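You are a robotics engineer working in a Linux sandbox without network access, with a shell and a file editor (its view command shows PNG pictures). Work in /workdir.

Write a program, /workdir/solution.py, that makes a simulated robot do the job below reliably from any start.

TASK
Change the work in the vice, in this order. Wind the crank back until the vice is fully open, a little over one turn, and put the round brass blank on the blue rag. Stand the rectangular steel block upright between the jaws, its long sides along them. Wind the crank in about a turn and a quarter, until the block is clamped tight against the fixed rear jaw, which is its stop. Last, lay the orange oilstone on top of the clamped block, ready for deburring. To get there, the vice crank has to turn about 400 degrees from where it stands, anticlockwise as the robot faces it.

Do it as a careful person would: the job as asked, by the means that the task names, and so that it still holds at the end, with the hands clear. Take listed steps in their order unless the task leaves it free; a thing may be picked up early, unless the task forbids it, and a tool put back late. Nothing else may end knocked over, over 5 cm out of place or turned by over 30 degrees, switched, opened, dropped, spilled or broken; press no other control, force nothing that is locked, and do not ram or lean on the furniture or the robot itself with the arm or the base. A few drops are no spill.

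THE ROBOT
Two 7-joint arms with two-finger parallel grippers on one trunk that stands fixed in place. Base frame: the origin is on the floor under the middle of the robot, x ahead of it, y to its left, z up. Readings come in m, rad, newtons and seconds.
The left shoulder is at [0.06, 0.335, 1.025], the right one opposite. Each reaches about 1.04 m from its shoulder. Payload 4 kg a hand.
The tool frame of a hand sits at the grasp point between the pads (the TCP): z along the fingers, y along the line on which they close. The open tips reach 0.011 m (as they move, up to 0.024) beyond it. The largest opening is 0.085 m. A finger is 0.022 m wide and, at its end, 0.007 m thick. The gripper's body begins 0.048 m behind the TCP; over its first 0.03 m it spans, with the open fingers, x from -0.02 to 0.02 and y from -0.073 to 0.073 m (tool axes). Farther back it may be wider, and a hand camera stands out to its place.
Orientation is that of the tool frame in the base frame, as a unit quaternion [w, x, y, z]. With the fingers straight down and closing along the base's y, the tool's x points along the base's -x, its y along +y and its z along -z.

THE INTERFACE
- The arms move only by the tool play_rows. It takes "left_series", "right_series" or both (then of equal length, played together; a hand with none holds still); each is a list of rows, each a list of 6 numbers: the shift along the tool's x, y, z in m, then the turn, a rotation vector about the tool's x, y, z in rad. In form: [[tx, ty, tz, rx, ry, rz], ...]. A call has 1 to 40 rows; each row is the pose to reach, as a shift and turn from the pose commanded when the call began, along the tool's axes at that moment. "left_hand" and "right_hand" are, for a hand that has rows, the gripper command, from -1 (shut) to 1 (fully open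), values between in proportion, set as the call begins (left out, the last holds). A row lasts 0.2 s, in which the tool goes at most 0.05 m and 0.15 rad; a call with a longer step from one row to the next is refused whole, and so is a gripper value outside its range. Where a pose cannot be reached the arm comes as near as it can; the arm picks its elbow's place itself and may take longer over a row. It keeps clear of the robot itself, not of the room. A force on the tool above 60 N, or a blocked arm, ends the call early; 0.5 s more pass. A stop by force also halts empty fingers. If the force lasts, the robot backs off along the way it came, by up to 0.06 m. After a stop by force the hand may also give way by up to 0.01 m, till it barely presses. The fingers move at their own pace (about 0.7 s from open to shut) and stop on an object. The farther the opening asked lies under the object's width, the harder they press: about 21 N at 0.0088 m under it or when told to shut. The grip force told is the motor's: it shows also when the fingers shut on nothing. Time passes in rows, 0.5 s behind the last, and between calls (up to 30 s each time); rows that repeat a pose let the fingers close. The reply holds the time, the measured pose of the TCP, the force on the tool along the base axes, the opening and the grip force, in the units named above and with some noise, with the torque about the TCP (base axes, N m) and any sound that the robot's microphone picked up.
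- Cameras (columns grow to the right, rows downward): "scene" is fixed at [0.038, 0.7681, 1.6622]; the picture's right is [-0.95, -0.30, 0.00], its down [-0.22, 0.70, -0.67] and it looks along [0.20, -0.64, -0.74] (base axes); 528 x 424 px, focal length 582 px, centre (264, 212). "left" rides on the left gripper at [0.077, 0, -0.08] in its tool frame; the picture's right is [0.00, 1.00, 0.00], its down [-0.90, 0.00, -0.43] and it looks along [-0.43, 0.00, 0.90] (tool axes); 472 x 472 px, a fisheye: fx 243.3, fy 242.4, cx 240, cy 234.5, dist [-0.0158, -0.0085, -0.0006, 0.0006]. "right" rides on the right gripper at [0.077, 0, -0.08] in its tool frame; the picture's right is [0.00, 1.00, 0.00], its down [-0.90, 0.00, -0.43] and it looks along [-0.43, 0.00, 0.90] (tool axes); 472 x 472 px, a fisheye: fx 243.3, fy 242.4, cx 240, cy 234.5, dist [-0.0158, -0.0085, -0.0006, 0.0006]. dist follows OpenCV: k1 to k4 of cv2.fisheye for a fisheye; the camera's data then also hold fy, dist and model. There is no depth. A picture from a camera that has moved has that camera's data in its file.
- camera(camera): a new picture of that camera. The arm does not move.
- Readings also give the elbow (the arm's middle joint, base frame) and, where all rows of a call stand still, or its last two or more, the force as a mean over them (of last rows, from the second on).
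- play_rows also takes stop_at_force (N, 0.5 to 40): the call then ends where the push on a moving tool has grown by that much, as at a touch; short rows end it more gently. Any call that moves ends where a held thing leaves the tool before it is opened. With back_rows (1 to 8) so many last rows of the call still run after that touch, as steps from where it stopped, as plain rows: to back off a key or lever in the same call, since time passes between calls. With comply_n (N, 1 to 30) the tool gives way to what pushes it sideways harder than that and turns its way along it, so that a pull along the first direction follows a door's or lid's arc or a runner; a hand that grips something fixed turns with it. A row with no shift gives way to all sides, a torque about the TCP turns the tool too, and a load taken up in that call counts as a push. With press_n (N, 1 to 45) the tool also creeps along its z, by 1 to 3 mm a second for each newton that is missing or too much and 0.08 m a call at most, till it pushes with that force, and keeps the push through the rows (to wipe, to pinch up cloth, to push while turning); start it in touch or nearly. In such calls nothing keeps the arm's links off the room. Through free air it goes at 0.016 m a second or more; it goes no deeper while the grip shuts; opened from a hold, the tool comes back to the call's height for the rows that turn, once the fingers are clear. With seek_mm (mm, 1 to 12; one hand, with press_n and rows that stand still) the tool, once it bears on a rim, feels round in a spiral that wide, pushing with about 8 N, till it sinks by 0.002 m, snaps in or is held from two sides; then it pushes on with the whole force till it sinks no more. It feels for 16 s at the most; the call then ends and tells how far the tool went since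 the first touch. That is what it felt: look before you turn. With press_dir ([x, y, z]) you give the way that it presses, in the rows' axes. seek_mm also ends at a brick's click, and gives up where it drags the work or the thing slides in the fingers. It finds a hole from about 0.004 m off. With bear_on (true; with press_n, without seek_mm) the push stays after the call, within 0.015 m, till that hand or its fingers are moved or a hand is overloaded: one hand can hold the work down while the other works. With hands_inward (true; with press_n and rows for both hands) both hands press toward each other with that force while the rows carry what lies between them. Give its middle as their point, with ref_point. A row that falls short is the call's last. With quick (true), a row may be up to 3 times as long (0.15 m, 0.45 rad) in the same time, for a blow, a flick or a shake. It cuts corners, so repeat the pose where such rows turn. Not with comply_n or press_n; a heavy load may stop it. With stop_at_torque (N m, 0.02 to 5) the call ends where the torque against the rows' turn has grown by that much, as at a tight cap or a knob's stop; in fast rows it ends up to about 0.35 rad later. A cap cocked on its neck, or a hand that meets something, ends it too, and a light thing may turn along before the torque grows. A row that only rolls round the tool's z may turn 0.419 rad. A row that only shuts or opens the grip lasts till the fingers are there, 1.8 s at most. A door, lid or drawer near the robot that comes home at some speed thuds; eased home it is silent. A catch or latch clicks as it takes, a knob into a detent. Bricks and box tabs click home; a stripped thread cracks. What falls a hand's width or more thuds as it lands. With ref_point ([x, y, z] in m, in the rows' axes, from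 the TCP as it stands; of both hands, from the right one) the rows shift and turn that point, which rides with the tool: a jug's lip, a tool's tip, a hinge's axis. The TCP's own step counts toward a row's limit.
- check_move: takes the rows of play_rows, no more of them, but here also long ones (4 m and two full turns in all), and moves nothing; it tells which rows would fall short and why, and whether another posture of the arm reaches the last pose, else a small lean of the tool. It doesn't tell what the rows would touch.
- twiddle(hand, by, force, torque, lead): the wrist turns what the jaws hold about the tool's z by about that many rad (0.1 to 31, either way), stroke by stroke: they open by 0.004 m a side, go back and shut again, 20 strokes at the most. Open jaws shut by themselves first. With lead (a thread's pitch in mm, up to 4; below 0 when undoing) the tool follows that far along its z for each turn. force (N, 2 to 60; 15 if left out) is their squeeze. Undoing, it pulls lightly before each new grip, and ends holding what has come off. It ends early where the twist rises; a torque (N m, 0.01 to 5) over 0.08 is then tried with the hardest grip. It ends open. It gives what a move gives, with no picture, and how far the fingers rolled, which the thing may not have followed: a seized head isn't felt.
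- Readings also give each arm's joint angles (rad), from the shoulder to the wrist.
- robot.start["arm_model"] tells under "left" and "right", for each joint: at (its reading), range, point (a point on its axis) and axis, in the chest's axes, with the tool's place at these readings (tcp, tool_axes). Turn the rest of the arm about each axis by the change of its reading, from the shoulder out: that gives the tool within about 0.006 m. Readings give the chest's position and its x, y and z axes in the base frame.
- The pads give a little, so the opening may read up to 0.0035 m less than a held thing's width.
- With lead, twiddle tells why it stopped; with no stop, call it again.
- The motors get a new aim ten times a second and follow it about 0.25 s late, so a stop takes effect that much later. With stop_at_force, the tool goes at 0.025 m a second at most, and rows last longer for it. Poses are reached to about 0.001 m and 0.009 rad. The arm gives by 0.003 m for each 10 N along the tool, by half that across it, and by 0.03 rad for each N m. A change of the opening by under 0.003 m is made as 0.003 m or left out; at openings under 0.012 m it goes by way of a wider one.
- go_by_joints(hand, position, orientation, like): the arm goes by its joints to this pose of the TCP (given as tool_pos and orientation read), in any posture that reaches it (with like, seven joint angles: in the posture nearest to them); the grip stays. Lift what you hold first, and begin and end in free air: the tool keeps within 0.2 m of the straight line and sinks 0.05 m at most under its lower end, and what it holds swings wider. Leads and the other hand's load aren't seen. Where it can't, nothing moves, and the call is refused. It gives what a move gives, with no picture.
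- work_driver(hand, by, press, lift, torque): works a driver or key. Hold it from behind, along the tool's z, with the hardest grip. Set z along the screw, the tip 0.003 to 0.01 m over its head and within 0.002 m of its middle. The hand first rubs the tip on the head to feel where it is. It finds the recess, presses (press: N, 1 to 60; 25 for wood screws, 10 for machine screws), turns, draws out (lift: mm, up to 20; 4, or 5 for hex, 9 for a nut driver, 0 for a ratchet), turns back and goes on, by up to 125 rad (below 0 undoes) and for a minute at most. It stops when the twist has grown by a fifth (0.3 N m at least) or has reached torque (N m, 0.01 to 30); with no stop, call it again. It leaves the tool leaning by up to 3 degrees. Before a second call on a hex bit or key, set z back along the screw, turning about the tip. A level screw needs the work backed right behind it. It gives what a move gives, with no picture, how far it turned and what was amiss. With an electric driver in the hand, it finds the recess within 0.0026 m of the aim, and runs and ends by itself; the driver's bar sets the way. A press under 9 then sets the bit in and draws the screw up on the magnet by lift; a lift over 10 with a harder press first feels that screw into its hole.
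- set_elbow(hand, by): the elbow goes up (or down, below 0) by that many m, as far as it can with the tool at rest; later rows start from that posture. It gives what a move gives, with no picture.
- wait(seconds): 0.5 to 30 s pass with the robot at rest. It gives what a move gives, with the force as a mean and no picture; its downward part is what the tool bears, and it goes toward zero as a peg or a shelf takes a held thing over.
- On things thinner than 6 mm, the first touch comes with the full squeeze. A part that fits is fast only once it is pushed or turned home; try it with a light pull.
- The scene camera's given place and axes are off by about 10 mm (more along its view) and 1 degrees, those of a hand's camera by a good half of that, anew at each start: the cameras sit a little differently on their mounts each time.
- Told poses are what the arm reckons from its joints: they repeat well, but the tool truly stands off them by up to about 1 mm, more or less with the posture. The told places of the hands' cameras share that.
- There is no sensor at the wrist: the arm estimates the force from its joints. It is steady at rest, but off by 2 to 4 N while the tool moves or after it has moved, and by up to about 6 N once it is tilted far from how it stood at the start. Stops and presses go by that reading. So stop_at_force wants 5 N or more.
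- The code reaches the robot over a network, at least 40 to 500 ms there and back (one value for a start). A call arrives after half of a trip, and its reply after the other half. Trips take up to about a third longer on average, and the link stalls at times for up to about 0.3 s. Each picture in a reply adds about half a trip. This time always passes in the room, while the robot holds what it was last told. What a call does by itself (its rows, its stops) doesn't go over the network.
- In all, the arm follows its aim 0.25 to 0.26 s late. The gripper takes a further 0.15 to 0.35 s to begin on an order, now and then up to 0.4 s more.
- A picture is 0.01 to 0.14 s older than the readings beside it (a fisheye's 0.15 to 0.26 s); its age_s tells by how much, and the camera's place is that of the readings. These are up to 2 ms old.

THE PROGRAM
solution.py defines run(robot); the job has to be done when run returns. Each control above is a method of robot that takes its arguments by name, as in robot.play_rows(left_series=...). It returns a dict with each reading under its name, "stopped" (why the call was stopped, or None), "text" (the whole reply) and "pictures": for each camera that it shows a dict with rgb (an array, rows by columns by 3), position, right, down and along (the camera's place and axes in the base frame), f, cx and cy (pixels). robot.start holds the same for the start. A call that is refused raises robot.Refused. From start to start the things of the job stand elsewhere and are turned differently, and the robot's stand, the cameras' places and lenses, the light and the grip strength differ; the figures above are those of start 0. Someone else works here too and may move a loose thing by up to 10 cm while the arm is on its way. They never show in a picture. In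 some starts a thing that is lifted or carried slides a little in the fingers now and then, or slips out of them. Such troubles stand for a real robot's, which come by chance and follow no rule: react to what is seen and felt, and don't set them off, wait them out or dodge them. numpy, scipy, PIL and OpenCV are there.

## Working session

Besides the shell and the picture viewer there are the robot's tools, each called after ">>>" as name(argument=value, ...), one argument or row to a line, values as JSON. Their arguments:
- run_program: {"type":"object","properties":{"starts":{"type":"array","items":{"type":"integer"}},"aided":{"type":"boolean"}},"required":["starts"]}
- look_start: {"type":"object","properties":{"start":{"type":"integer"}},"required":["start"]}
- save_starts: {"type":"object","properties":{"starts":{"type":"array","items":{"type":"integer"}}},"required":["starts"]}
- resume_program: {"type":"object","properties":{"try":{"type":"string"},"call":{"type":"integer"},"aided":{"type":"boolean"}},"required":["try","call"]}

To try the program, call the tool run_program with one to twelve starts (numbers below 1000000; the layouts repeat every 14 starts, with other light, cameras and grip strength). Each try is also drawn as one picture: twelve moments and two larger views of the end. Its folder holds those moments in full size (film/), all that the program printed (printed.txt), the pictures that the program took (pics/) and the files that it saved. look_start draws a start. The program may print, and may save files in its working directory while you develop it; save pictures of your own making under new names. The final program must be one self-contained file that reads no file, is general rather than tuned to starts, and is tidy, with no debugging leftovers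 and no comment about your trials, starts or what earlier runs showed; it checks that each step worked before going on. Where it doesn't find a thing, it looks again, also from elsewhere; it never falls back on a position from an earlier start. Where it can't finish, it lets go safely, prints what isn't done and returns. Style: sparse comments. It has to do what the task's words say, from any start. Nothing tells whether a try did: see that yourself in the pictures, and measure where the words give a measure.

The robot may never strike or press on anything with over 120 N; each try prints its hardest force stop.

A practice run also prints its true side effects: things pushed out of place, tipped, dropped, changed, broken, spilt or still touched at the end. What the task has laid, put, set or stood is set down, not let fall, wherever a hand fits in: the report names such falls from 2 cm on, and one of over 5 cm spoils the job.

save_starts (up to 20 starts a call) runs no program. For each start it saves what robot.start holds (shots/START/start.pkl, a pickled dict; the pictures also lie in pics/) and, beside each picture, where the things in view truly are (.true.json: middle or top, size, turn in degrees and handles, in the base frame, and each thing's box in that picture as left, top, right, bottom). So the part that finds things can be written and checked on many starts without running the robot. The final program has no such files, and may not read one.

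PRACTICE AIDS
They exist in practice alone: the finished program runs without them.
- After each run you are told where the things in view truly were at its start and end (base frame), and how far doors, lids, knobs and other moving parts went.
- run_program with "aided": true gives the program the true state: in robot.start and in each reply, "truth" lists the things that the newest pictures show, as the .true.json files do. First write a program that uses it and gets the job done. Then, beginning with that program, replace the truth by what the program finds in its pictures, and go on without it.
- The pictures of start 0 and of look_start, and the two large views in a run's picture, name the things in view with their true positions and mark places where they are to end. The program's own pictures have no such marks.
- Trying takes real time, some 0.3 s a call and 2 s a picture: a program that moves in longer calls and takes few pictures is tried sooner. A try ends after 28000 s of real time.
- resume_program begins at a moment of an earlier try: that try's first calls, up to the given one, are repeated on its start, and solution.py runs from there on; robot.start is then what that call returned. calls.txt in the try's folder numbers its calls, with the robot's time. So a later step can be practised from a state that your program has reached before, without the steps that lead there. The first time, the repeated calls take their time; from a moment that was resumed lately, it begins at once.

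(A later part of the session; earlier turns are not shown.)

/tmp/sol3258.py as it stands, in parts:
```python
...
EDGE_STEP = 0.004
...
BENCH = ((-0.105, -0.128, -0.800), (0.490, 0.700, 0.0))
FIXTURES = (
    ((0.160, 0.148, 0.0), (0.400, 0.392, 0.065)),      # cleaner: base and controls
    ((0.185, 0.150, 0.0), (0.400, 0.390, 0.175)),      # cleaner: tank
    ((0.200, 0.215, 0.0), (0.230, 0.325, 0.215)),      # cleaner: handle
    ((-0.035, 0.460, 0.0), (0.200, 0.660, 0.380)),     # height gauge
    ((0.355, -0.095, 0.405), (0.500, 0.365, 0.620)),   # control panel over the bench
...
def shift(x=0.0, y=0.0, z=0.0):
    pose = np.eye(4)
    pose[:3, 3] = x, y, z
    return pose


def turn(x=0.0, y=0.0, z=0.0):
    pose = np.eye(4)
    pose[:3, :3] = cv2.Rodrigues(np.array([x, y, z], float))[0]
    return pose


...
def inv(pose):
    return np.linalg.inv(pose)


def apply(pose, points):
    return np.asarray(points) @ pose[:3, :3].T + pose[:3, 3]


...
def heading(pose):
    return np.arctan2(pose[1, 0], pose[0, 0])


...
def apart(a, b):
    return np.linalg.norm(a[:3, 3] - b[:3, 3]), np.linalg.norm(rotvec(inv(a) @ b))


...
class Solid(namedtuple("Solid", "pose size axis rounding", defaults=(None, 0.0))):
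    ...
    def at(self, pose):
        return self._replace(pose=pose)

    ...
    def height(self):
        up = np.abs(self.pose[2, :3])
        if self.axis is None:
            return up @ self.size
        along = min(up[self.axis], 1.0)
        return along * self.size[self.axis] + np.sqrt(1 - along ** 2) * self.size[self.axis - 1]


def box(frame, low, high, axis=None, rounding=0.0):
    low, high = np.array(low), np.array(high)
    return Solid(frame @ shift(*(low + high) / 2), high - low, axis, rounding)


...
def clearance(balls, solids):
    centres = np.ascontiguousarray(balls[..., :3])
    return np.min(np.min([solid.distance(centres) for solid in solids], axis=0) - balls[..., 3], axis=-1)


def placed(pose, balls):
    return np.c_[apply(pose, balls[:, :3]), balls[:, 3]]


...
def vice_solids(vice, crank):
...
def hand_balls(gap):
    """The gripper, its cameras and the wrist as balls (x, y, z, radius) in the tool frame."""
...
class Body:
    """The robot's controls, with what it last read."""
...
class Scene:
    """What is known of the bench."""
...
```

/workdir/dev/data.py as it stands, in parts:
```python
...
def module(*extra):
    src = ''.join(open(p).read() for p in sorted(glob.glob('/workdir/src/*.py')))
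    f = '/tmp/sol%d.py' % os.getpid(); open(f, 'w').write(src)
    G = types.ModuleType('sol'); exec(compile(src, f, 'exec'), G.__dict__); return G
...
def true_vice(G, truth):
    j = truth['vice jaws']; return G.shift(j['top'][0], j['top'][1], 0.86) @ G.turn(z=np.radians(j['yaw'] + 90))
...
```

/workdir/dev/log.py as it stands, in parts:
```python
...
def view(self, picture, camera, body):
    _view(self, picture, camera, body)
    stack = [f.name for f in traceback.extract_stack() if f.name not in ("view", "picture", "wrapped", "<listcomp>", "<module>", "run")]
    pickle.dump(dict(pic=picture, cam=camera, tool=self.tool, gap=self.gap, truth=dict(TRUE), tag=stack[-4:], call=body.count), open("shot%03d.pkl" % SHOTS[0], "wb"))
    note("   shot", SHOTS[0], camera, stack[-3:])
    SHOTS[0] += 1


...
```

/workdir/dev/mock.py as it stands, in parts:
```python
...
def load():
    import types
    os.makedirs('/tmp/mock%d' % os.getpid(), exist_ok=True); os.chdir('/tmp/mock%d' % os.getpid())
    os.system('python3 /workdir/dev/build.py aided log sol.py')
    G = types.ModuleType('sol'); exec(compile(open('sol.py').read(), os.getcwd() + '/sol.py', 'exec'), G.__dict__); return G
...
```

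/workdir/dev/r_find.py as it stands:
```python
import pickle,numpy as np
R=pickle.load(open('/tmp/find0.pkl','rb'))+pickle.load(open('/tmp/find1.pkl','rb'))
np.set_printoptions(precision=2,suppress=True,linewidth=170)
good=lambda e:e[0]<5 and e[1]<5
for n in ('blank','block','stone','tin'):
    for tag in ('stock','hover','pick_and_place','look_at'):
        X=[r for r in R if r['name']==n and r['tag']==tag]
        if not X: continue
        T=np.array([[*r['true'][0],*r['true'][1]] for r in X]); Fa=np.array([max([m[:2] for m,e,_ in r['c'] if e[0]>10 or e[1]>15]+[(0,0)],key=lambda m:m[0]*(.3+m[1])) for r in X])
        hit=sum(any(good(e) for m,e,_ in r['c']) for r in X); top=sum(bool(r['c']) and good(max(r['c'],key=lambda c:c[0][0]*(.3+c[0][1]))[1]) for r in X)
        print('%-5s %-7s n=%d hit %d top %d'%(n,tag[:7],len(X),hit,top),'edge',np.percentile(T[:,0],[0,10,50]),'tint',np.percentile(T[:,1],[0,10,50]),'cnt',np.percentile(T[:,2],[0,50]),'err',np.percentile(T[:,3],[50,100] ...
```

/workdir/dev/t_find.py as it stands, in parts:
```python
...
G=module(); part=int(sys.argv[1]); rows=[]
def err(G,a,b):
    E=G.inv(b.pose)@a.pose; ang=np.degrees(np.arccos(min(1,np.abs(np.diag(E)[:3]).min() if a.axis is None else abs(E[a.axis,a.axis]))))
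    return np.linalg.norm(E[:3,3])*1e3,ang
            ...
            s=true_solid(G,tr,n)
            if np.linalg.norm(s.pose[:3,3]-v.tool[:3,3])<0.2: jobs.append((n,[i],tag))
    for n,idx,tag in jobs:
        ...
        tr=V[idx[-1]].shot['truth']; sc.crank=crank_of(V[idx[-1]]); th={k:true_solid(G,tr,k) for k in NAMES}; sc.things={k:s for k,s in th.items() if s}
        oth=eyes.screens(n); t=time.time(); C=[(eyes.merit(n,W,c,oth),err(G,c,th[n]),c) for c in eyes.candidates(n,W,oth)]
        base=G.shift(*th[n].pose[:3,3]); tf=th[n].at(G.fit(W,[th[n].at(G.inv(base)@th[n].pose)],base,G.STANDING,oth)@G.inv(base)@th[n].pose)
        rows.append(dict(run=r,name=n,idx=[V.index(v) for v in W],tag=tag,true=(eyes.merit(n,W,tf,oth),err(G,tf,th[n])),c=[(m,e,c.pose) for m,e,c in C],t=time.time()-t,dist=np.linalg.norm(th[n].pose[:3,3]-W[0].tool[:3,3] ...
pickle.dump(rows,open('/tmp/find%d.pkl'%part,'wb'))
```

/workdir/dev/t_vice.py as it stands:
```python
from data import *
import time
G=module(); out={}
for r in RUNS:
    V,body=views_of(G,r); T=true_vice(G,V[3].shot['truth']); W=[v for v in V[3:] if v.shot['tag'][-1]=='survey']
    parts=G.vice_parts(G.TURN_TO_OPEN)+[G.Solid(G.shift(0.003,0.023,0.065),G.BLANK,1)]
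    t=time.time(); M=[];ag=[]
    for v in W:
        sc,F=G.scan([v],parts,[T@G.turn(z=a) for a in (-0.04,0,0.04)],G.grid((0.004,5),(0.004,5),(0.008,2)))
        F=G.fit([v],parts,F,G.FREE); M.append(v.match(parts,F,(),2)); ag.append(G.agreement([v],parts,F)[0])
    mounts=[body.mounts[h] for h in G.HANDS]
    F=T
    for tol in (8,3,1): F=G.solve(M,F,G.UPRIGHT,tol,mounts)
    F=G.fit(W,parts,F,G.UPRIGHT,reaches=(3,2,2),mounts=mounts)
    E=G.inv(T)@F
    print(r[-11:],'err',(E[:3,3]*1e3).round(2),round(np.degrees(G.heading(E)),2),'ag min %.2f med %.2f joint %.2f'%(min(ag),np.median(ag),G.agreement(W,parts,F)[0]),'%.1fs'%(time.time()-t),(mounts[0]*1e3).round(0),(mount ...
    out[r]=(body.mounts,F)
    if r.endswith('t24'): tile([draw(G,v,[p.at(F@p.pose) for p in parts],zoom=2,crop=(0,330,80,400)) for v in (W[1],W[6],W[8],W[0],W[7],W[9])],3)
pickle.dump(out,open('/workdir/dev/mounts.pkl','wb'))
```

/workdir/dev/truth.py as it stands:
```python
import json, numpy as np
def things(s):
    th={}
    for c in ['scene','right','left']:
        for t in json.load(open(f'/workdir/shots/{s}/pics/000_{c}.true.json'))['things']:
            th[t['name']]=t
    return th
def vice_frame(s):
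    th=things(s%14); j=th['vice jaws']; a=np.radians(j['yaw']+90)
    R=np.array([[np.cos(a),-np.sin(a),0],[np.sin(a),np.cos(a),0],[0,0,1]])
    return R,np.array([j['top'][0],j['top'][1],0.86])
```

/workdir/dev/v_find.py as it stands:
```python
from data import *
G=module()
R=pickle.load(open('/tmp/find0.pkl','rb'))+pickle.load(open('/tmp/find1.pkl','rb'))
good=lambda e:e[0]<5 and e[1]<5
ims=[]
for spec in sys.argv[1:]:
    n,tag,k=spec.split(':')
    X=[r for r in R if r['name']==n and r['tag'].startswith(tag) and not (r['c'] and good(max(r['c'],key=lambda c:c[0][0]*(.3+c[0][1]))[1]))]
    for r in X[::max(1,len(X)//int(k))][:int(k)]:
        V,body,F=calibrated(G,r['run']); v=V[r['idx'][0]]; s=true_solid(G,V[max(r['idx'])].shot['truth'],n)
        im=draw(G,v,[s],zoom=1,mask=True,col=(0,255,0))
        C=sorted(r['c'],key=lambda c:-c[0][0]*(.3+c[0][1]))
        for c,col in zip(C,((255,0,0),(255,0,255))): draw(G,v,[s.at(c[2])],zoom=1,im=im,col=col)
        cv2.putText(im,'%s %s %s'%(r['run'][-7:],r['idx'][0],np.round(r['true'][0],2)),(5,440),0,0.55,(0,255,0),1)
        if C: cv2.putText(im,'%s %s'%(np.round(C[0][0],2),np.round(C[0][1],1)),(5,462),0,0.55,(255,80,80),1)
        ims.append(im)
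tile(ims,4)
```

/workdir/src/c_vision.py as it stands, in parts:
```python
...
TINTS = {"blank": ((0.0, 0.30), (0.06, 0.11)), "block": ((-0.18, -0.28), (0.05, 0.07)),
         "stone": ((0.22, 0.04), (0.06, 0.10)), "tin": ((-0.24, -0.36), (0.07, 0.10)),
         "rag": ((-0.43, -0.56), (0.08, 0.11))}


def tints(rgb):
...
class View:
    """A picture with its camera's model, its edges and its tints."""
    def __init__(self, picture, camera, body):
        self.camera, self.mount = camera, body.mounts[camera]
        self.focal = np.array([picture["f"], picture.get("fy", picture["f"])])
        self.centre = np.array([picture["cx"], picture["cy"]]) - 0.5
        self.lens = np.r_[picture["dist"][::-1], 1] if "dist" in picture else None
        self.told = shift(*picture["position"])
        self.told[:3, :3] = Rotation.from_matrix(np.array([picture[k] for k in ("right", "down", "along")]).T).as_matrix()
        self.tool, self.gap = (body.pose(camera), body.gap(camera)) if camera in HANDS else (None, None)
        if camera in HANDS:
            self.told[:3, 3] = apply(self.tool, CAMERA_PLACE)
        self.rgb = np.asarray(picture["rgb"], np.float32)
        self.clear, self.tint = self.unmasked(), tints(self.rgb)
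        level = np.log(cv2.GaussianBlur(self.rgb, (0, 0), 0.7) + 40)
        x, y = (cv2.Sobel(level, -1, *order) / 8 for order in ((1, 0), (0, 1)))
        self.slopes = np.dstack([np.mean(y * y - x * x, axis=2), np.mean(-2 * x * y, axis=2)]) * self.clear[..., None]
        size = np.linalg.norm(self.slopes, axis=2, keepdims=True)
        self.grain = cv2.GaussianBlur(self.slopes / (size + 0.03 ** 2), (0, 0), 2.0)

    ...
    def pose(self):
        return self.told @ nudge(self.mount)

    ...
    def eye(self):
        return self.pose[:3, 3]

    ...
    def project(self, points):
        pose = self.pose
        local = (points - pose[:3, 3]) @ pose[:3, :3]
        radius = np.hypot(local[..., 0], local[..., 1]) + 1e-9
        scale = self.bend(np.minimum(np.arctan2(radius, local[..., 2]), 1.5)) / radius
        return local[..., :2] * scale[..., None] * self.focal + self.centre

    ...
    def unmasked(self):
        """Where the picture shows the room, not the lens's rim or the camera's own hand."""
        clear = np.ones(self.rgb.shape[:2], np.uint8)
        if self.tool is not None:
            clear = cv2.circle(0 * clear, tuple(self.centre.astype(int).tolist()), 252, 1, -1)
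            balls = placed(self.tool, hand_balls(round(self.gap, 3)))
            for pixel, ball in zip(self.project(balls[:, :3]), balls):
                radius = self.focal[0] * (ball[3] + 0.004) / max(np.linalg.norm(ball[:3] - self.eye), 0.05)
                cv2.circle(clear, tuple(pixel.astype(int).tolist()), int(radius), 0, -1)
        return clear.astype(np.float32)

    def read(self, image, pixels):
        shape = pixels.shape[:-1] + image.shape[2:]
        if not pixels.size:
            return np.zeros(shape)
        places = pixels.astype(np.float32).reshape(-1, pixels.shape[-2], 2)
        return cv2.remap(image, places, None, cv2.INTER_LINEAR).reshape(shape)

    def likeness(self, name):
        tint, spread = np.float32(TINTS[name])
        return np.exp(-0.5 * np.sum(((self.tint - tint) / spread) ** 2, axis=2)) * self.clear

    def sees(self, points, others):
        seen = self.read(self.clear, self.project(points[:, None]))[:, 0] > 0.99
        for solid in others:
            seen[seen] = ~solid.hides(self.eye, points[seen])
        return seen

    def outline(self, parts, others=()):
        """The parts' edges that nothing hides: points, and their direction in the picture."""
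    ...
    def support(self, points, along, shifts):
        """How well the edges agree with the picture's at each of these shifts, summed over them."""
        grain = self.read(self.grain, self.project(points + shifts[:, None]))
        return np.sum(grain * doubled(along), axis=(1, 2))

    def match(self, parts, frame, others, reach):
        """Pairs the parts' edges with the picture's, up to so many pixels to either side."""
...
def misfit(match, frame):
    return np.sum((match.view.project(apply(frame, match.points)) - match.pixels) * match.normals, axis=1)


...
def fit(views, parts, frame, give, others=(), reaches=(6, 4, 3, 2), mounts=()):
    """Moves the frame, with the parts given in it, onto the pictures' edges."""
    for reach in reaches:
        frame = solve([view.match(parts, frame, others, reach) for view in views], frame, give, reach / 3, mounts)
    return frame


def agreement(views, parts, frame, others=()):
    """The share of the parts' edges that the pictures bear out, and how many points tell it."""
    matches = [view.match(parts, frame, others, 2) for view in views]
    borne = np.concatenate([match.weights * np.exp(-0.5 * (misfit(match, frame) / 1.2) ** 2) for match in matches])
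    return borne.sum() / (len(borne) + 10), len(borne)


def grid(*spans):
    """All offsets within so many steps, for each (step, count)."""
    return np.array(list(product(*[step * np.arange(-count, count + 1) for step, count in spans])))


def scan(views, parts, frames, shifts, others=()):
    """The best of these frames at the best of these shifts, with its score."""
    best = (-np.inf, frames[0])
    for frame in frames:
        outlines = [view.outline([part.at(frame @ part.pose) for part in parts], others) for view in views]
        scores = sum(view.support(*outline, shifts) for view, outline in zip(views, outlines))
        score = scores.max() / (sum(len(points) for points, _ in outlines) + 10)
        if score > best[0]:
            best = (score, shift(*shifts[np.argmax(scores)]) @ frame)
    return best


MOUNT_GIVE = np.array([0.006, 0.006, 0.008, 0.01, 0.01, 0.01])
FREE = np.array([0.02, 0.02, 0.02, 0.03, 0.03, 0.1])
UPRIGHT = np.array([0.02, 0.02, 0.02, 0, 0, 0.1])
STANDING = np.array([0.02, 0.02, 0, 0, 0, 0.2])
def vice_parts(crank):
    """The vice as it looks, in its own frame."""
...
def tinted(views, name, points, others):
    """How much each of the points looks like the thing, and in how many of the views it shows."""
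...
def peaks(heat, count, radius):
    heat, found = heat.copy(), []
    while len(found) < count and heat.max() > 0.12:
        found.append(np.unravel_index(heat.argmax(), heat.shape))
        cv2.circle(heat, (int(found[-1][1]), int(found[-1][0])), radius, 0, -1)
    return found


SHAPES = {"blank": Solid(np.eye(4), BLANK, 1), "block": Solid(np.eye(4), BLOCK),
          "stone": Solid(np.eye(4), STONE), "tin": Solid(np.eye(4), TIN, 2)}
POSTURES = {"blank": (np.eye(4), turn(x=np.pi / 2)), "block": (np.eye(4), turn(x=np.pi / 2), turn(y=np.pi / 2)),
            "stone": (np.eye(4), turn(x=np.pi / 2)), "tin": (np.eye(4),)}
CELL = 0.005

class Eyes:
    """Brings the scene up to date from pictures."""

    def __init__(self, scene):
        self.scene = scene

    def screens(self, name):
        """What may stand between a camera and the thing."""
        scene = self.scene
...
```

View /workdir/dev/s.png

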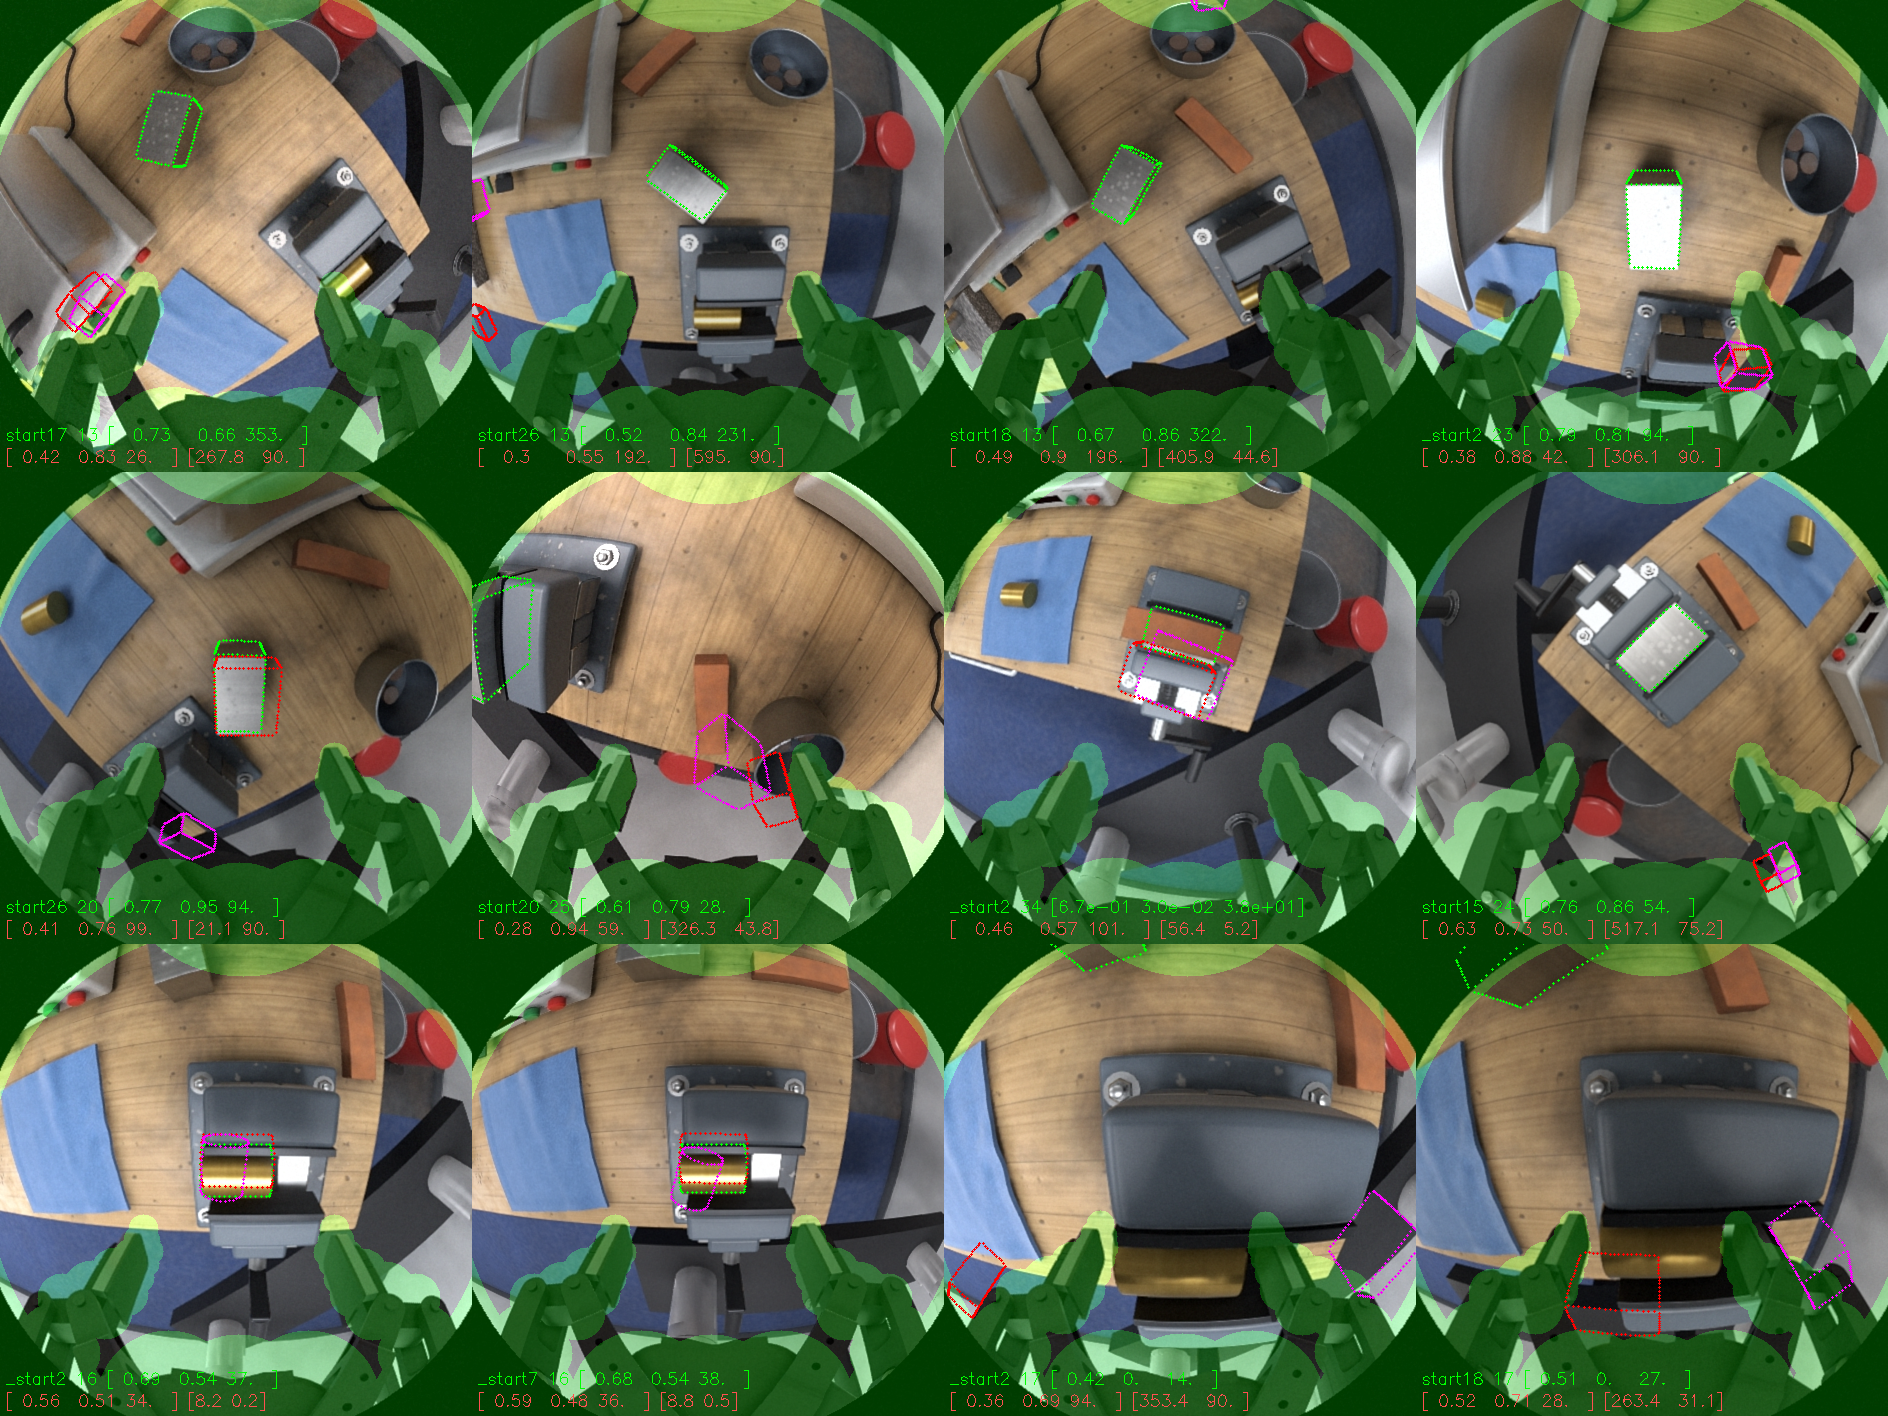

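```bash
cd /workdir && python3 - <<'E'
p='src/c_vision.py'; s=open(p).read()
s=s.replace('''            balls = placed(self.tool, hand_balls(round(self.gap, 3)))
            for pixel, ball in zip(self.project(balls[:, :3]), balls):
                radius = self.focal[0] * (ball[3] + 0.004) / max(np.linalg.norm(ball[:3] - self.eye), 0.05)
''','''            balls = hand_balls(round(self.gap, 3))
            balls = placed(self.tool, balls[(balls[:, 0] < 0.03) & (balls[:, 2] > -0.1)])
            for pixel, ball in zip(self.project(balls[:, :3]), balls):
                radius = self.focal[0] * (ball[3] + 0.003) / np.linalg.norm(ball[:3] - self.eye)
''')
s=s.replace('''        seen = self.read(self.clear, self.project(points[:, None]))[:, 0] > 0.99
''','''        seen = self.read(self.clear, self.project(points[:, None]))[:, 0] > 0.99
        distance = np.linalg.norm(self.eye - points, axis=1)
        seen &= (distance < 0.002 * self.focal[0]) & (self.eye[2] - points[:, 2] > 0.4 * distance)
''')
i=s.index('def agreement('); j=s.index('def grid(')
s=s[:i]+'''def borne(views, parts, others=()):
    """For each point on the parts' edges, how far the pictures bear it out and how much it counts."""
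    matches = [view.match(parts, np.eye(4), others, 2) for view in views]
    found = [match.weights * np.exp(-0.5 * (misfit(match, np.eye(4)) / 1.2) ** 2) for match in matches]
    spacing = [EDGE_STEP * match.view.focal[0] / np.linalg.norm(match.points - match.view.eye, axis=1) for match in matches]
    return np.concatenate(found), np.minimum(np.concatenate(spacing) / 4, 1)


def agreement(views, parts, others=()):
    found, weights = borne(views, parts, others)
    return found @ weights / (weights.sum() + 8)


def evidence(views, parts, others=()):
    found, weights = borne(views, parts, others)
    return (found - CHANCE) @ weights


'''+s[j:]
i=s.index('class Eyes:')
s=s[:i]+'''CHANCE = 0.35
Sighting = namedtuple("Sighting", "merit thing edges tint")


def crown(thing):
    """Points on the side of the thing that is up."""
    points = apply(thing.pose, grid(*[(side / 6, 2) for side in thing.size]))
    points = points[thing.distance(points) < -0.003]
    for _ in range(12):
        points[:, 2] -= np.minimum(thing.distance(points + (0, 0, 0.002)), 0)
    return points[np.unique((points[:, :2] / 0.004).round(), axis=0, return_index=True)[1]]


class Eyes:
    """Brings the scene up to date from pictures."""

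    def __init__(self, scene):
        self.scene = scene

    def vice(self):
        return [part.at(self.scene.vice @ part.pose) for part in vice_parts(self.scene.crank)]

    def screens(self, name):
        """What may stand between a camera and the thing."""
        return (self.vice()[:8] + [box(self.scene.vice, *corners) for corners in FIXTURES[:4]]
                + [thing for each, thing in self.scene.things.items() if each != name])

    def bench(self):
        (near, right, _), (far, left, _) = BENCH
        x, y = np.meshgrid(np.arange(near, far, CELL), np.arange(right, left, CELL), indexing="ij")
        return apply(self.scene.vice, np.dstack([x, y, 0 * x]))

    def ground(self, name):
        """The points all over the bench on which the thing would come to lie."""
        points = self.bench()
        supports = vice_solids(self.scene.vice, self.scene.crank)[:5]
        for solid in supports + [thing for each, thing in self.scene.things.items() if each not in (name, "tin")]:
            over = solid.distance(points * (1, 1, 0) + (0, 0, solid.pose[2, 3])) < 0.002
            points[over, 2] = np.maximum(points[over, 2], solid.pose[2, 3] + solid.height() / 2)
        return points

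    def rate(self, name, views, thing):
        """How well the thing, at this pose, explains the pictures."""
        others = self.screens(name)
        tint, shown = tinted(views, name, crown(thing), others)
        tint = tint @ shown / (shown.sum() + 1)
        vice = self.vice()
        hiding = evidence(views, vice, [thing]) - evidence(views, vice)
        overlap = max(0, -clearance(placed(thing.pose, thing.balls()), others) - 0.003)
        merit = (evidence(views, [thing], others) + min(hiding, 0)) * (0.2 + tint) - 2000 * overlap
        return Sighting(merit, thing, agreement(views, [thing], others), tint)

    def candidates(self, name, views):
        ground, others = self.ground(name), self.screens(name)
        for posture in POSTURES[name]:
            shape = SHAPES[name].at(posture)
            heat, _ = tinted(views, name, ground.reshape(-1, 3) + (0, 0, shape.height()), others)
            inner, outer = (cv2.GaussianBlur(heat.reshape(ground.shape[:2]), (0, 0), shape.size.min() * part / CELL)
                            for part in (0.3, 0.9))
            round_ = shape.axis is not None and abs(posture[2, shape.axis]) > 0.5
            for cell in peaks(inner - 0.8 * outer, 5, 7):
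                middle = shift(*ground[cell]) @ shift(z=shape.height() / 2)
                frames = [middle @ turn(z=yaw) for yaw in np.radians(np.arange(0, 1 if round_ else 180, 7.5))]
                _, frame = scan(views, [shape], frames, grid((0.003, 7), (0.003, 7), (0, 0)), others)
                yield shape.at(fit(views, [shape], frame, STANDING, others) @ posture)
'''
open(p,'w').write(s)
p='dev/t_find.py'; s=open(p).read()
s=s.replace("if np.linalg.norm(s.pose[:3,3]-v.tool[:3,3])<0.2: jobs","if np.linalg.norm(s.pose[:3,3]-v.tool[:3,3])<0.2 and np.linalg.norm(v.project(s.pose[:3,3])-(240,220))<(90 if tag!='pick_and_place' else 140) and not (n=='block' and tr['oilstone']['centre'][2]>0.95) and (tag!='pick_and_place' or np.linalg.norm(s.pose[:3,3]-v.tool[:3,3])<0.045): jobs")
s=s.replace("C=[(eyes.merit(n,W,c,oth),err(G,c,th[n]),c) for c in eyes.candidates(n,W,oth)]","mer=lambda c:(lambda q:(q.merit,q.edges,q.tint))(eyes.rate(n,W,c)); C=[(mer(c),err(G,c,th[n]),c) for c in eyes.candidates(n,W)]")
s=s.replace("eyes.merit(n,W,tf,oth)","mer(tf)")
open(p,'w').write(s)
p='dev/r_find.py'; s=open(p).read()
s=s[:s.index('        T=np.array')]+'''        T=np.array([[*r['true'][0],*r['true'][1]] for r in X]); Fa=np.array([max([m for m,e,_ in r['c'] if e[0]>10 or (e[1]>15 and n!='stone')]+[(0,0,0)]) for r in X])
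        hit=sum(any(good(e) for m,e,_ in r['c']) for r in X); top=sum(bool(r['c']) and good(max(r['c'],key=lambda c:c[0][0])[1]) for r in X)
        print('%-5s %-5s n=%d hit %d top %d'%(n,tag[:5],len(X),hit,top),'merit',np.percentile(T[:,0],[0,50]).round(),'edge',np.percentile(T[:,1],[0,50]),'tint',np.percentile(T[:,2],[0,50]),'err',np.percentile(T[:,3],[50,100]).round(1),'false',Fa[np.argmax(Fa[:,0])],'t %.1f'%np.mean([r['t'] for r in X]))
'''
open(p,'w').write(s)
p='dev/v_find.py'; s=open(p).read()
s=s.replace("c[0][0]*(.3+c[0][1])","c[0][0]"); open(p,'w').write(s)
p='dev/t_vice.py'; s=open(p).read()
s=s.replace("G.agreement([v],parts,F)[0]","G.agreement([v],[p.at(F@p.pose) for p in parts])").replace("G.agreement(W,parts,F)[0]","G.agreement(W,[p.at(F@p.pose) for p in parts])"); open(p,'w').write(s)
E
export OMP_NUM_THREADS=1 OPENBLAS_NUM_THREADS=1; time (python3 dev/t_find.py 0 & python3 dev/t_find.py 1; wait); python3 dev/r_find.py
```

```text
blank stock n=14 hit 13 top 13 merit [25. 45.] edge [0.5  0.72] tint [0.62 0.73] err [0.5 1.7] false [18.21  0.46  0.59] t 0.5
blank hover n=16 hit 6 top 6 merit [14. 16.] edge [0.57 0.71] tint [0.6  0.64] err [1.3 4.2] false [9.51 0.59 0.52] t 0.2
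blank pick_ n=16 hit 15 top 15 merit [ 9. 11.] edge [0.5  0.62] tint [0.64 0.69] err [3.  4.9] false [3.71 0.39 0.56] t 0.2
blank look_ n=15 hit 15 top 15 merit [22. 26.] edge [0.67 0.7 ] tint [0.74 0.86] err [0.6 2.7] false [7.64 0.46 0.59] t 0.1
block stock n=14 hit 14 top 14 merit [44. 97.] edge [0.49 0.69] tint [0.73 0.86] err [1.2 3.4] false [42.76  0.48  0.79] t 3.4
block hover n=19 hit 17 top 17 merit [32. 46.] edge [0.57 0.75] tint [0.51 0.92] err [0.7 2.3] false [32.04  0.55  0.95] t 1.1
block pick_ n=16 hit 16 top 16 merit [11. 32.] edge [0.46 0.62] tint [0.64 0.92] err [1.2 2.8] false [22.71  0.52  0.95] t 1.1
block look_ n=28 hit 28 top 28 merit [25. 32.] edge [0.67 0.77] tint [0.78 0.92] err [0.7 2.1] false [27.08  0.65  0.92] t 1.1
stone stock n=14 hit 14 top 14 merit [35. 63.] edge [0.59 0.68] tint [0.64 0.87] err [1.2 4.3] false [42.98  0.53  0.89] t 1.7
stone hover n=19 hit 17 top 17 merit [23. 38.] edge [0.61 0.71] tint [0.77 0.93] err [1.3 4.6] false [26.98  0.56  0.79] t 0.4
stone pick_ n=14 hit 12 top 12 merit [ 3. 35.] edge [0.51 0.67] tint [0.   0.89] err [1.1 5.6] false [25.01  0.52  0.86] t 0.4
stone look_ n=16 hit 16 top 16 merit [27. 37.] edge [0.68 0.76] tint [0.83 0.92] err [0.7 2.3] false [14.9   0.49  0.69] t 0.5
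tin   stock n=14 hit 14 top 14 merit [41. 57.] edge [0.49 0.57] tint [0.62 0.69] err [1.  2.5] false [0 0 0] t 0.6
real	1m38.521s
user	3m13.287s
sys	0m0.863s
```

```bash
cd /workdir && python3 dev/v_find.py block:hover:2 blank:hover:1 blank:stock:1 stone:hover:2 stone:pick:2
```

```text
(no output)
```

View /workdir/dev/s.png

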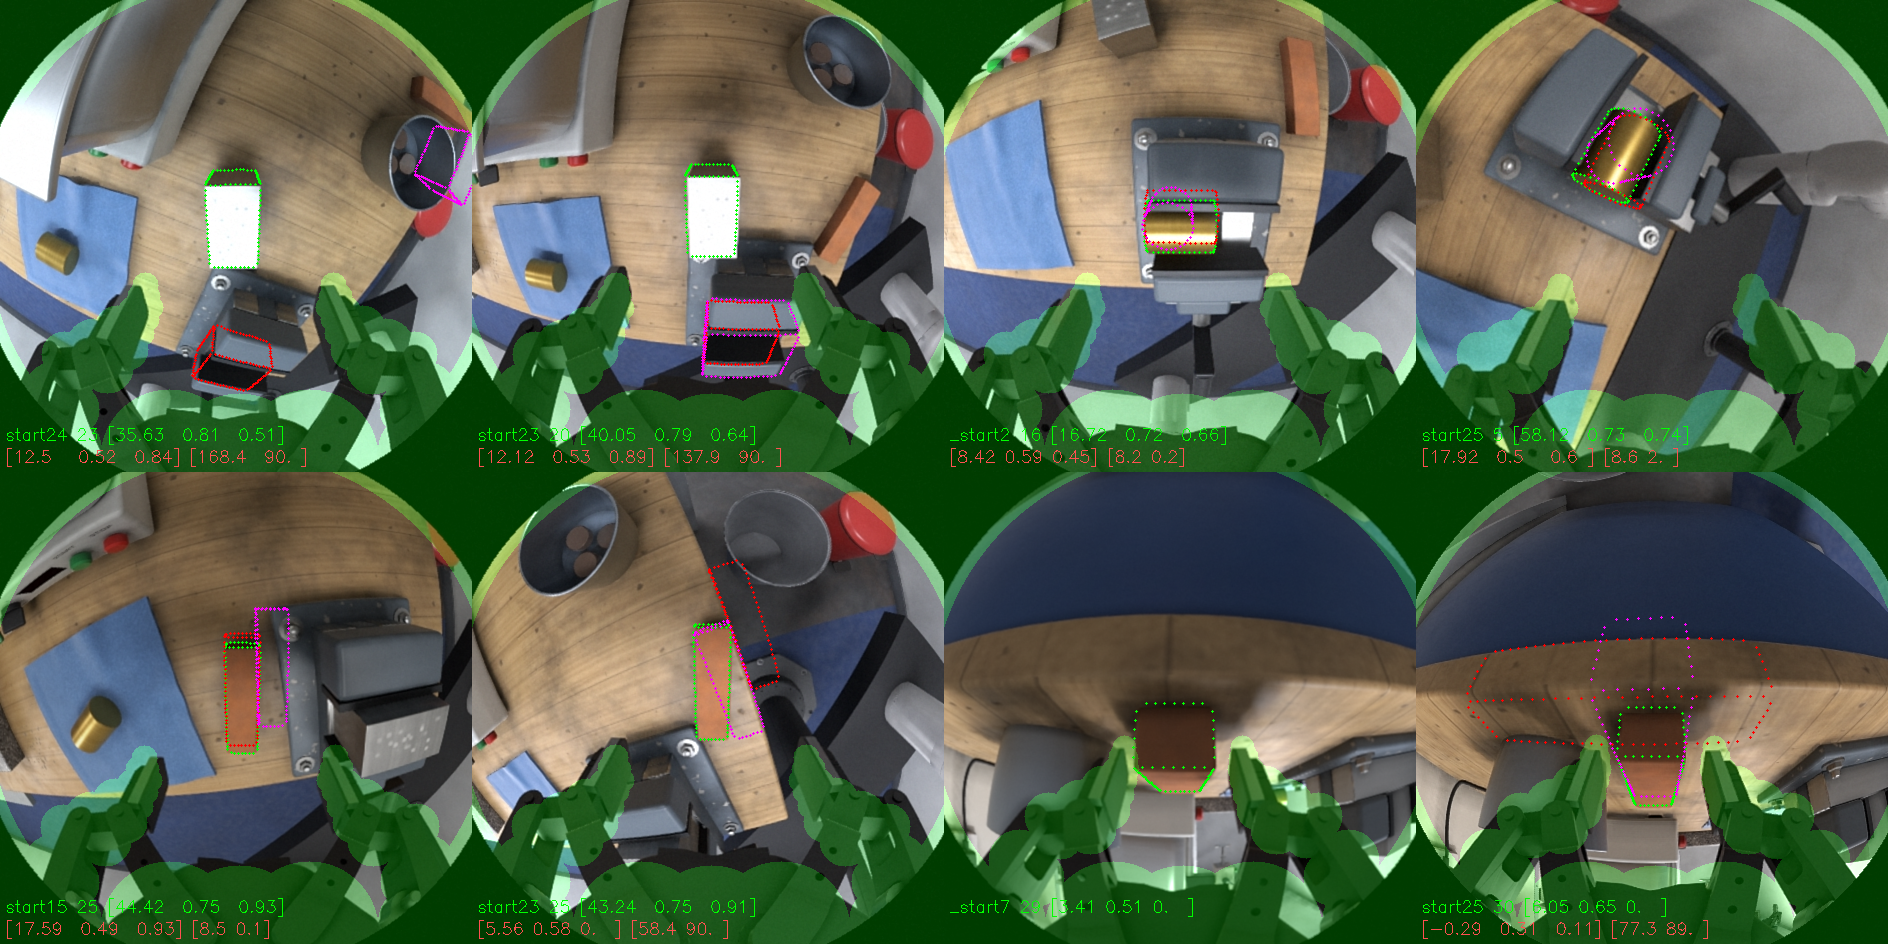

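```bash
cd /workdir && python3 - <<'E'
p='src/c_vision.py'; s=open(p).read()
s=s.replace('''        tint, spread = np.float32(TINTS[name])
        return np.exp(-0.5 * np.sum(((self.tint - tint) / spread) ** 2, axis=2)) * self.clear
''','''        if name not in self.maps:
            tint, spread = np.float32(TINTS[name])
            alike = np.exp(-0.5 * np.sum(((self.tint - tint) / spread) ** 2, axis=2))
            glare = (self.rgb.max(2) > 235) * (self.rgb.min(2) > 200) * np.float32(GLARE.get(name, 0))
            self.maps[name] = np.maximum(alike, glare) * self.clear
        return self.maps[name]
''')
s=s.replace("self.clear, self.tint = self.unmasked(), tints(self.rgb)","self.clear, self.tint, self.maps = self.unmasked(), tints(self.rgb), {}")
s=s.replace('''         "rag": ((-0.43, -0.56), (0.08, 0.11))}
''','''         "rag": ((-0.43, -0.56), (0.08, 0.11))}
GLARE = {"block": 1.0, "blank": 0.5}
''')
s=s.replace('''        distance = np.linalg.norm(self.eye - points, axis=1)
        seen &= (distance < 0.002 * self.focal[0]) & (self.eye[2] - points[:, 2] > 0.4 * distance)
''','''        distance = np.linalg.norm(self.eye - points, axis=1)
        seen &= (distance < 0.002 * self.focal[0]) & ((self.eye[2] - points[:, 2] > 0.4 * distance) | (distance < 0.15))
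''')
i=s.index('def scan('); j=s.index('MOUNT_GIVE =')
s=s[:i]+'''def scan(views, parts, frames, shifts, others=(), name=None, count=1):
    """The best few of these frames at these shifts, by the edges and, for a named thing, by its tint."""
    scores = []
    for frame in frames:
        solids = [part.at(frame @ part.pose) for part in parts]
        outlines = [view.outline(solids, others) for view in views]
        score = sum(view.support(*outline, shifts) for view, outline in zip(views, outlines))
        scores.append(score / (sum(len(points) for points, _ in outlines) + 10))
        if name:
            points = skin(name, solids[0]) + shifts[:, None]
            scores[-1] += 0.5 * np.mean([view.read(view.likeness(name), view.project(points)) for view in views], (0, 2))
    scores, best = np.array(scores), []
    for _ in range(count):
        k, step = np.unravel_index(scores.argmax(), scores.shape)
        best.append(shift(*shifts[step]) @ frames[k])
        turned = np.array([distance + 0.03 * angle for distance, angle in (apart(frames[k], frame) for frame in frames)])
        scores[np.hypot(turned[:, None], np.linalg.norm(shifts - shifts[step], axis=1)) < 0.0065] = -np.inf
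    return best


'''+s[j:]
i=s.index('def crown('); j=s.index('class Eyes:')
s=s[:i]+'''def skin(name, thing):
    """Points that show in the thing's own tint: the steel's sides mirror the bench, so only its top counts."""
    points = apply(thing.pose, grid(*[(side / 3, 1) for side in thing.size]))
    points = points[thing.distance(points) < -0.003]
    for _ in range(6 if name in ("block", "tin") else 0):
        points[:, 2] -= np.minimum(thing.distance(points + (0, 0, 0.012)) + 0.003, 0)
    return points


'''+s[j:]
s=s.replace('''    for _ in range(6 if name in ("block", "tin") else 0):
        points[:, 2] -= np.minimum(thing.distance(points + (0, 0, 0.012)) + 0.003, 0)
    return points
''','''    if name in ("block", "tin"):
        k = np.argmax(np.abs(thing.pose[2, :3]))
        up = thing.pose[:3, k] * np.sign(thing.pose[2, k])
        points += np.outer(thing.size[k] / 2 - (points - thing.pose[:3, 3]) @ up, up)
    return points
''')
s=s.replace("tinted(views, name, crown(thing), others)","tinted(views, name, skin(name, thing), others)")
s=s.replace('''                _, frame = scan(views, [shape], frames, grid((0.003, 7), (0.003, 7), (0, 0)), others)
                yield shape.at(fit(views, [shape], frame, STANDING, others) @ posture)
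''','''                for frame in scan(views, [shape], frames, grid((0.003, 7), (0.003, 7), (0, 0)), others, name, 3):
                    yield shape.at(fit(views, [shape], frame, STANDING, others, (4, 2)) @ posture)
''')
open(p,'w').write(s)
p='dev/t_vice.py'; s=open(p).read()
s=s.replace("sc,F=G.scan(","F,=G.scan("); open(p,'w').write(s)
E
export OMP_NUM_THREADS=1 OPENBLAS_NUM_THREADS=1; time (python3 dev/t_find.py 0 & python3 dev/t_find.py 1; wait); python3 dev/r_find.py
```

```text
blank stock n=14 hit 11 top 11 merit [22. 39.] edge [0.5  0.72] tint [0.51 0.65] err [0.5 1.7] false [16.08  0.43  0.68] t 1.0
blank hover n=16 hit 16 top 16 merit [11. 13.] edge [0.57 0.71] tint [0.47 0.5 ] err [1.3 4.2] false [7.88 0.48 0.7 ] t 0.6
blank pick_ n=16 hit 15 top 15 merit [ 8. 11.] edge [0.5  0.62] tint [0.61 0.69] err [3.  4.9] false [3.18 0.37 0.71] t 0.4
blank look_ n=15 hit 15 top 15 merit [20. 25.] edge [0.67 0.7 ] tint [0.69 0.85] err [0.6 2.7] false [9.98 0.46 0.82] t 0.3
block stock n=14 hit 14 top 14 merit [ 44. 101.] edge [0.49 0.69] tint [0.73 0.87] err [1.2 3.4] false [42.03  0.47  0.9 ] t 5.1
block hover n=19 hit 19 top 19 merit [32. 51.] edge [0.57 0.75] tint [0.79 0.94] err [0.7 2.3] false [31.16  0.54  0.96] t 1.7
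block pick_ n=16 hit 16 top 16 merit [15. 32.] edge [0.46 0.62] tint [0.7  0.93] err [1.2 2.8] false [22.58  0.52  0.94] t 1.7
block look_ n=28 hit 27 top 27 merit [26. 32.] edge [0.67 0.77] tint [0.8  0.94] err [0.7 2.1] false [27.52  0.65  0.94] t 1.7
stone stock n=14 hit 14 top 13 merit [36. 62.] edge [0.59 0.68] tint [0.69 0.85] err [1.2 4.3] false [42.65  0.53  0.88] t 2.6
stone hover n=19 hit 19 top 19 merit [21. 38.] edge [0.61 0.71] tint [0.66 0.91] err [1.3 4.6] false [32.29  0.57  0.93] t 0.7
stone pick_ n=14 hit 14 top 12 merit [18. 35.] edge [0.51 0.67] tint [0.8 0.9] err [1.1 5.6] false [30.82  0.56  0.9 ] t 0.6
stone look_ n=16 hit 16 top 16 merit [27. 37.] edge [0.68 0.76] tint [0.67 0.93] err [0.7 2.3] false [22.95  0.59  0.94] t 0.7
tin   stock n=14 hit 14 top 14 merit [45. 62.] edge [0.49 0.57] tint [0.62 0.73] err [1.  2.5] false [16.05  0.41  0.55] t 1.1
real	2m37.865s
user	5m8.529s
sys	0m0.946s
```

```bash
cd /workdir && cat >> src/c_vision.py <<'E'

    def spot_vice(self, view):
        """Looks for the vice round whatever is brass in the picture; its evidence and its pose."""
        parts, best = vice_parts(self.scene.crank), (0, None)
        for row, column in peaks(cv2.GaussianBlur(view.likeness("blank") * (view.tint[..., 1] > 0.1), (0, 0), 3), 3, 40):
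            ray = view.ray(np.array([column, row]))
            points = view.eye + np.outer(np.geomspace(0.15, 1.4, 55), ray)
            points = points[np.abs(points[:, 2] - 0.9) < 0.2]
            if not len(points):
                continue
            middle = points[len(points) // 2]
            aside = grid((0.006, 4), (0.006, 4), (0, 0)) @ view.pose[:3, :3].T
            shifts = (points[:, None] - middle + aside).reshape(-1, 3)
            frames = [shift(*middle) @ turn(z=yaw) @ shift(0, -0.01, -0.07) for yaw in np.radians(np.arange(-90, 91, 6))]
            for frame in scan([view], parts, frames, shifts, count=4):
                frame = fit([view], parts, frame, UPRIGHT, reaches=(4, 3, 2, 2))
                solids = [part.at(frame @ part.pose) for part in parts]
                found = evidence([view], solids)
                if found > best[0]:
                    best = found, frame, agreement([view], solids)
        return best
E
cat > dev/t_spot.py <<'E'
from data import *
import time, json
from truth import things
G=module(); part=int(sys.argv[1]); lo,hi=map(int,sys.argv[2:4])
for n in [n for n in range(lo,hi) if os.path.exists(f'/workdir/shots/{n}')][part::2]:
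    class R: start=pickle.load(open(f'/workdir/shots/{n}/start.pkl','rb'))
    body=G.Body(R); T=true_vice(G,things(n%14)); eyes=G.Eyes(G.Scene()); out=[]; t=time.time()
    for cam,pic in R.start['pictures'].items():
        b=eyes.spot_vice(G.View(pic,cam,body))
        if b[1] is None: out.append('%s -'%cam[0]); continue
        E=G.inv(T)@b[1]; out.append('%s %3d %.2f %s %d'%(cam[0],b[0],b[2],(E[:3,3]*1e3).round().astype(int),np.degrees(G.heading(E))))
    print(n,' | '.join('%-34s'%o for o in out),'%.0fs'%(time.time()-t),flush=True)
E
export OMP_NUM_THREADS=1 OPENBLAS_NUM_THREADS=1; python3 dev/t_spot.py 0 0 14 & python3 dev/t_spot.py 1 0 14; wait
```

```text
1 s  90 0.66 [31 10 -5] 0            | r 158 0.74 [-2  0  4] 0            | l 103 0.59 [ 4  6 -5] 0            7s
0 s 110 0.65 [ 8 -4 -5] 0            | r 175 0.76 [ 8 11 -4] 0            | l  92 0.63 [ 3 -5 -1] 0            11s
3 s 112 0.68 [ 15 -11   4] 0         | r 106 0.66 [-2 -7  0] 0            | l 114 0.66 [  6   2 -14] 0         9s
2 s 116 0.71 [-13  33 -46] 0         | r 127 0.70 [3 1 7] 0               | l 106 0.60 [  2  -6 -10] 0         11s
5 s 141 0.72 [ 1 -2 -6] -1           | r 132 0.70 [ 3  7 -9] 0            | l  98 0.59 [  7   5 -15] 0         9s
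4 s 167 0.71 [ 6 14 -6] 0            | r 119 0.69 [ 1 -1 -7] 0            | l  73 0.57 [-7 -2  2] 0            17s
7 s 141 0.73 [ -6  34 -12] 0         | r 112 0.68 [ 1  0 -1] 0            | l 119 0.67 [ 4 -1 -7] 0            17s
6 s 138 0.73 [-17   5   1] 0         | r 114 0.68 [ 1 -7 -6] 0            | l 100 0.64 [  5  -2 -17] 0         13s
9 s 163 0.75 [3 8 1] -1              | r 145 0.69 [ 3  0 -9] 0            | l 122 0.64 [ 0 -1 -5] 0            15s
8 s 120 0.71 [ -8   4 -37] 0         | r 141 0.75 [-5 -1  0] 0            | l  85 0.61 [ 5 -1 -4] 0            13s
11 s 138 0.67 [ 1 -5 11] 0            | r 159 0.74 [-1 -6 -4] 0            | l 101 0.66 [-9 -2 -6] 0            16s
10 s 123 0.71 [-32  10   5] 1         | r 133 0.71 [-9  5 -7] 0            | l 102 0.63 [ 4  2 -2] 0            14s
13 s  98 0.63 [ 11 -28 -15] -2        | r 113 0.73 [  4   7 -11] 0         | l  71 0.59 [ 0 -1 -2] 0            10s
12 s 146 0.76 [ -5  -4 -19] 0         | r 128 0.70 [ 1  7 -3] 0            | l  73 0.54 [ 7  2 -3] 0            15s
```

>>> save_starts(
  starts=[100,101,102,103,104,105,106,107,108,109,110,111,112,113,114,115,116,117,118,119],
)

```text
shots/100: start.pkl, pics/000_scene.true.json, pics/000_right.true.json, pics/000_left.true.json
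shots/101: start.pkl, pics/000_scene.true.json, pics/000_right.true.json, pics/000_left.true.json
shots/102: start.pkl, pics/000_scene.true.json, pics/000_right.true.json, pics/000_left.true.json
shots/103: start.pkl, pics/000_scene.true.json, pics/000_right.true.json, pics/000_left.true.json
shots/104: start.pkl, pics/000_scene.true.json, pics/000_right.true.json, pics/000_left.true.json
shots/105: start.pkl, pics/000_scene.true.json, pics/000_right.true.json, pics/000_left.true.json
shots/106: start.pkl, pics/000_scene.true.json, pics/000_right.true.json, pics/000_left.true.json
shots/107: start.pkl, pics/000_scene.true.json, pics/000_right.true.json, pics/000_left.true.json
shots/108: start.pkl, pics/000_scene.true.json, pics/000_right.true.json, pics/000_left.true.json
shots/109: start.pkl, pics/000_scene.true.json, pics/000_right.true.json, pics/000_left.true.json
shots/110: start.pkl, pics/000_scene.true.json, pics/000_right.true.json, pics/000_left.true.json
shots/111: start.pkl, pics/000_scene.true.json, pics/000_right.true.json, pics/000_left.true.json
shots/112: start.pkl, pics/000_scene.true.json, pics/000_right.true.json, pics/000_left.true.json
shots/113: start.pkl, pics/000_scene.true.json, pics/000_right.true.json, pics/000_left.true.json
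shots/114: start.pkl, pics/000_scene.true.json, pics/000_right.true.json, pics/000_left.true.json
shots/115: start.pkl, pics/000_scene.true.json, pics/000_right.true.json, pics/000_left.true.json
shots/116: start.pkl, pics/000_scene.true.json, pics/000_right.true.json, pics/000_left.true.json
shots/117: start.pkl, pics/000_scene.true.json, pics/000_right.true.json, pics/000_left.true.json
shots/118: start.pkl, pics/000_scene.true.json, pics/000_right.true.json, pics/000_left.true.json
shots/119: start.pkl, pics/000_scene.true.json, pics/000_right.true.json, pics/000_left.true.json
```

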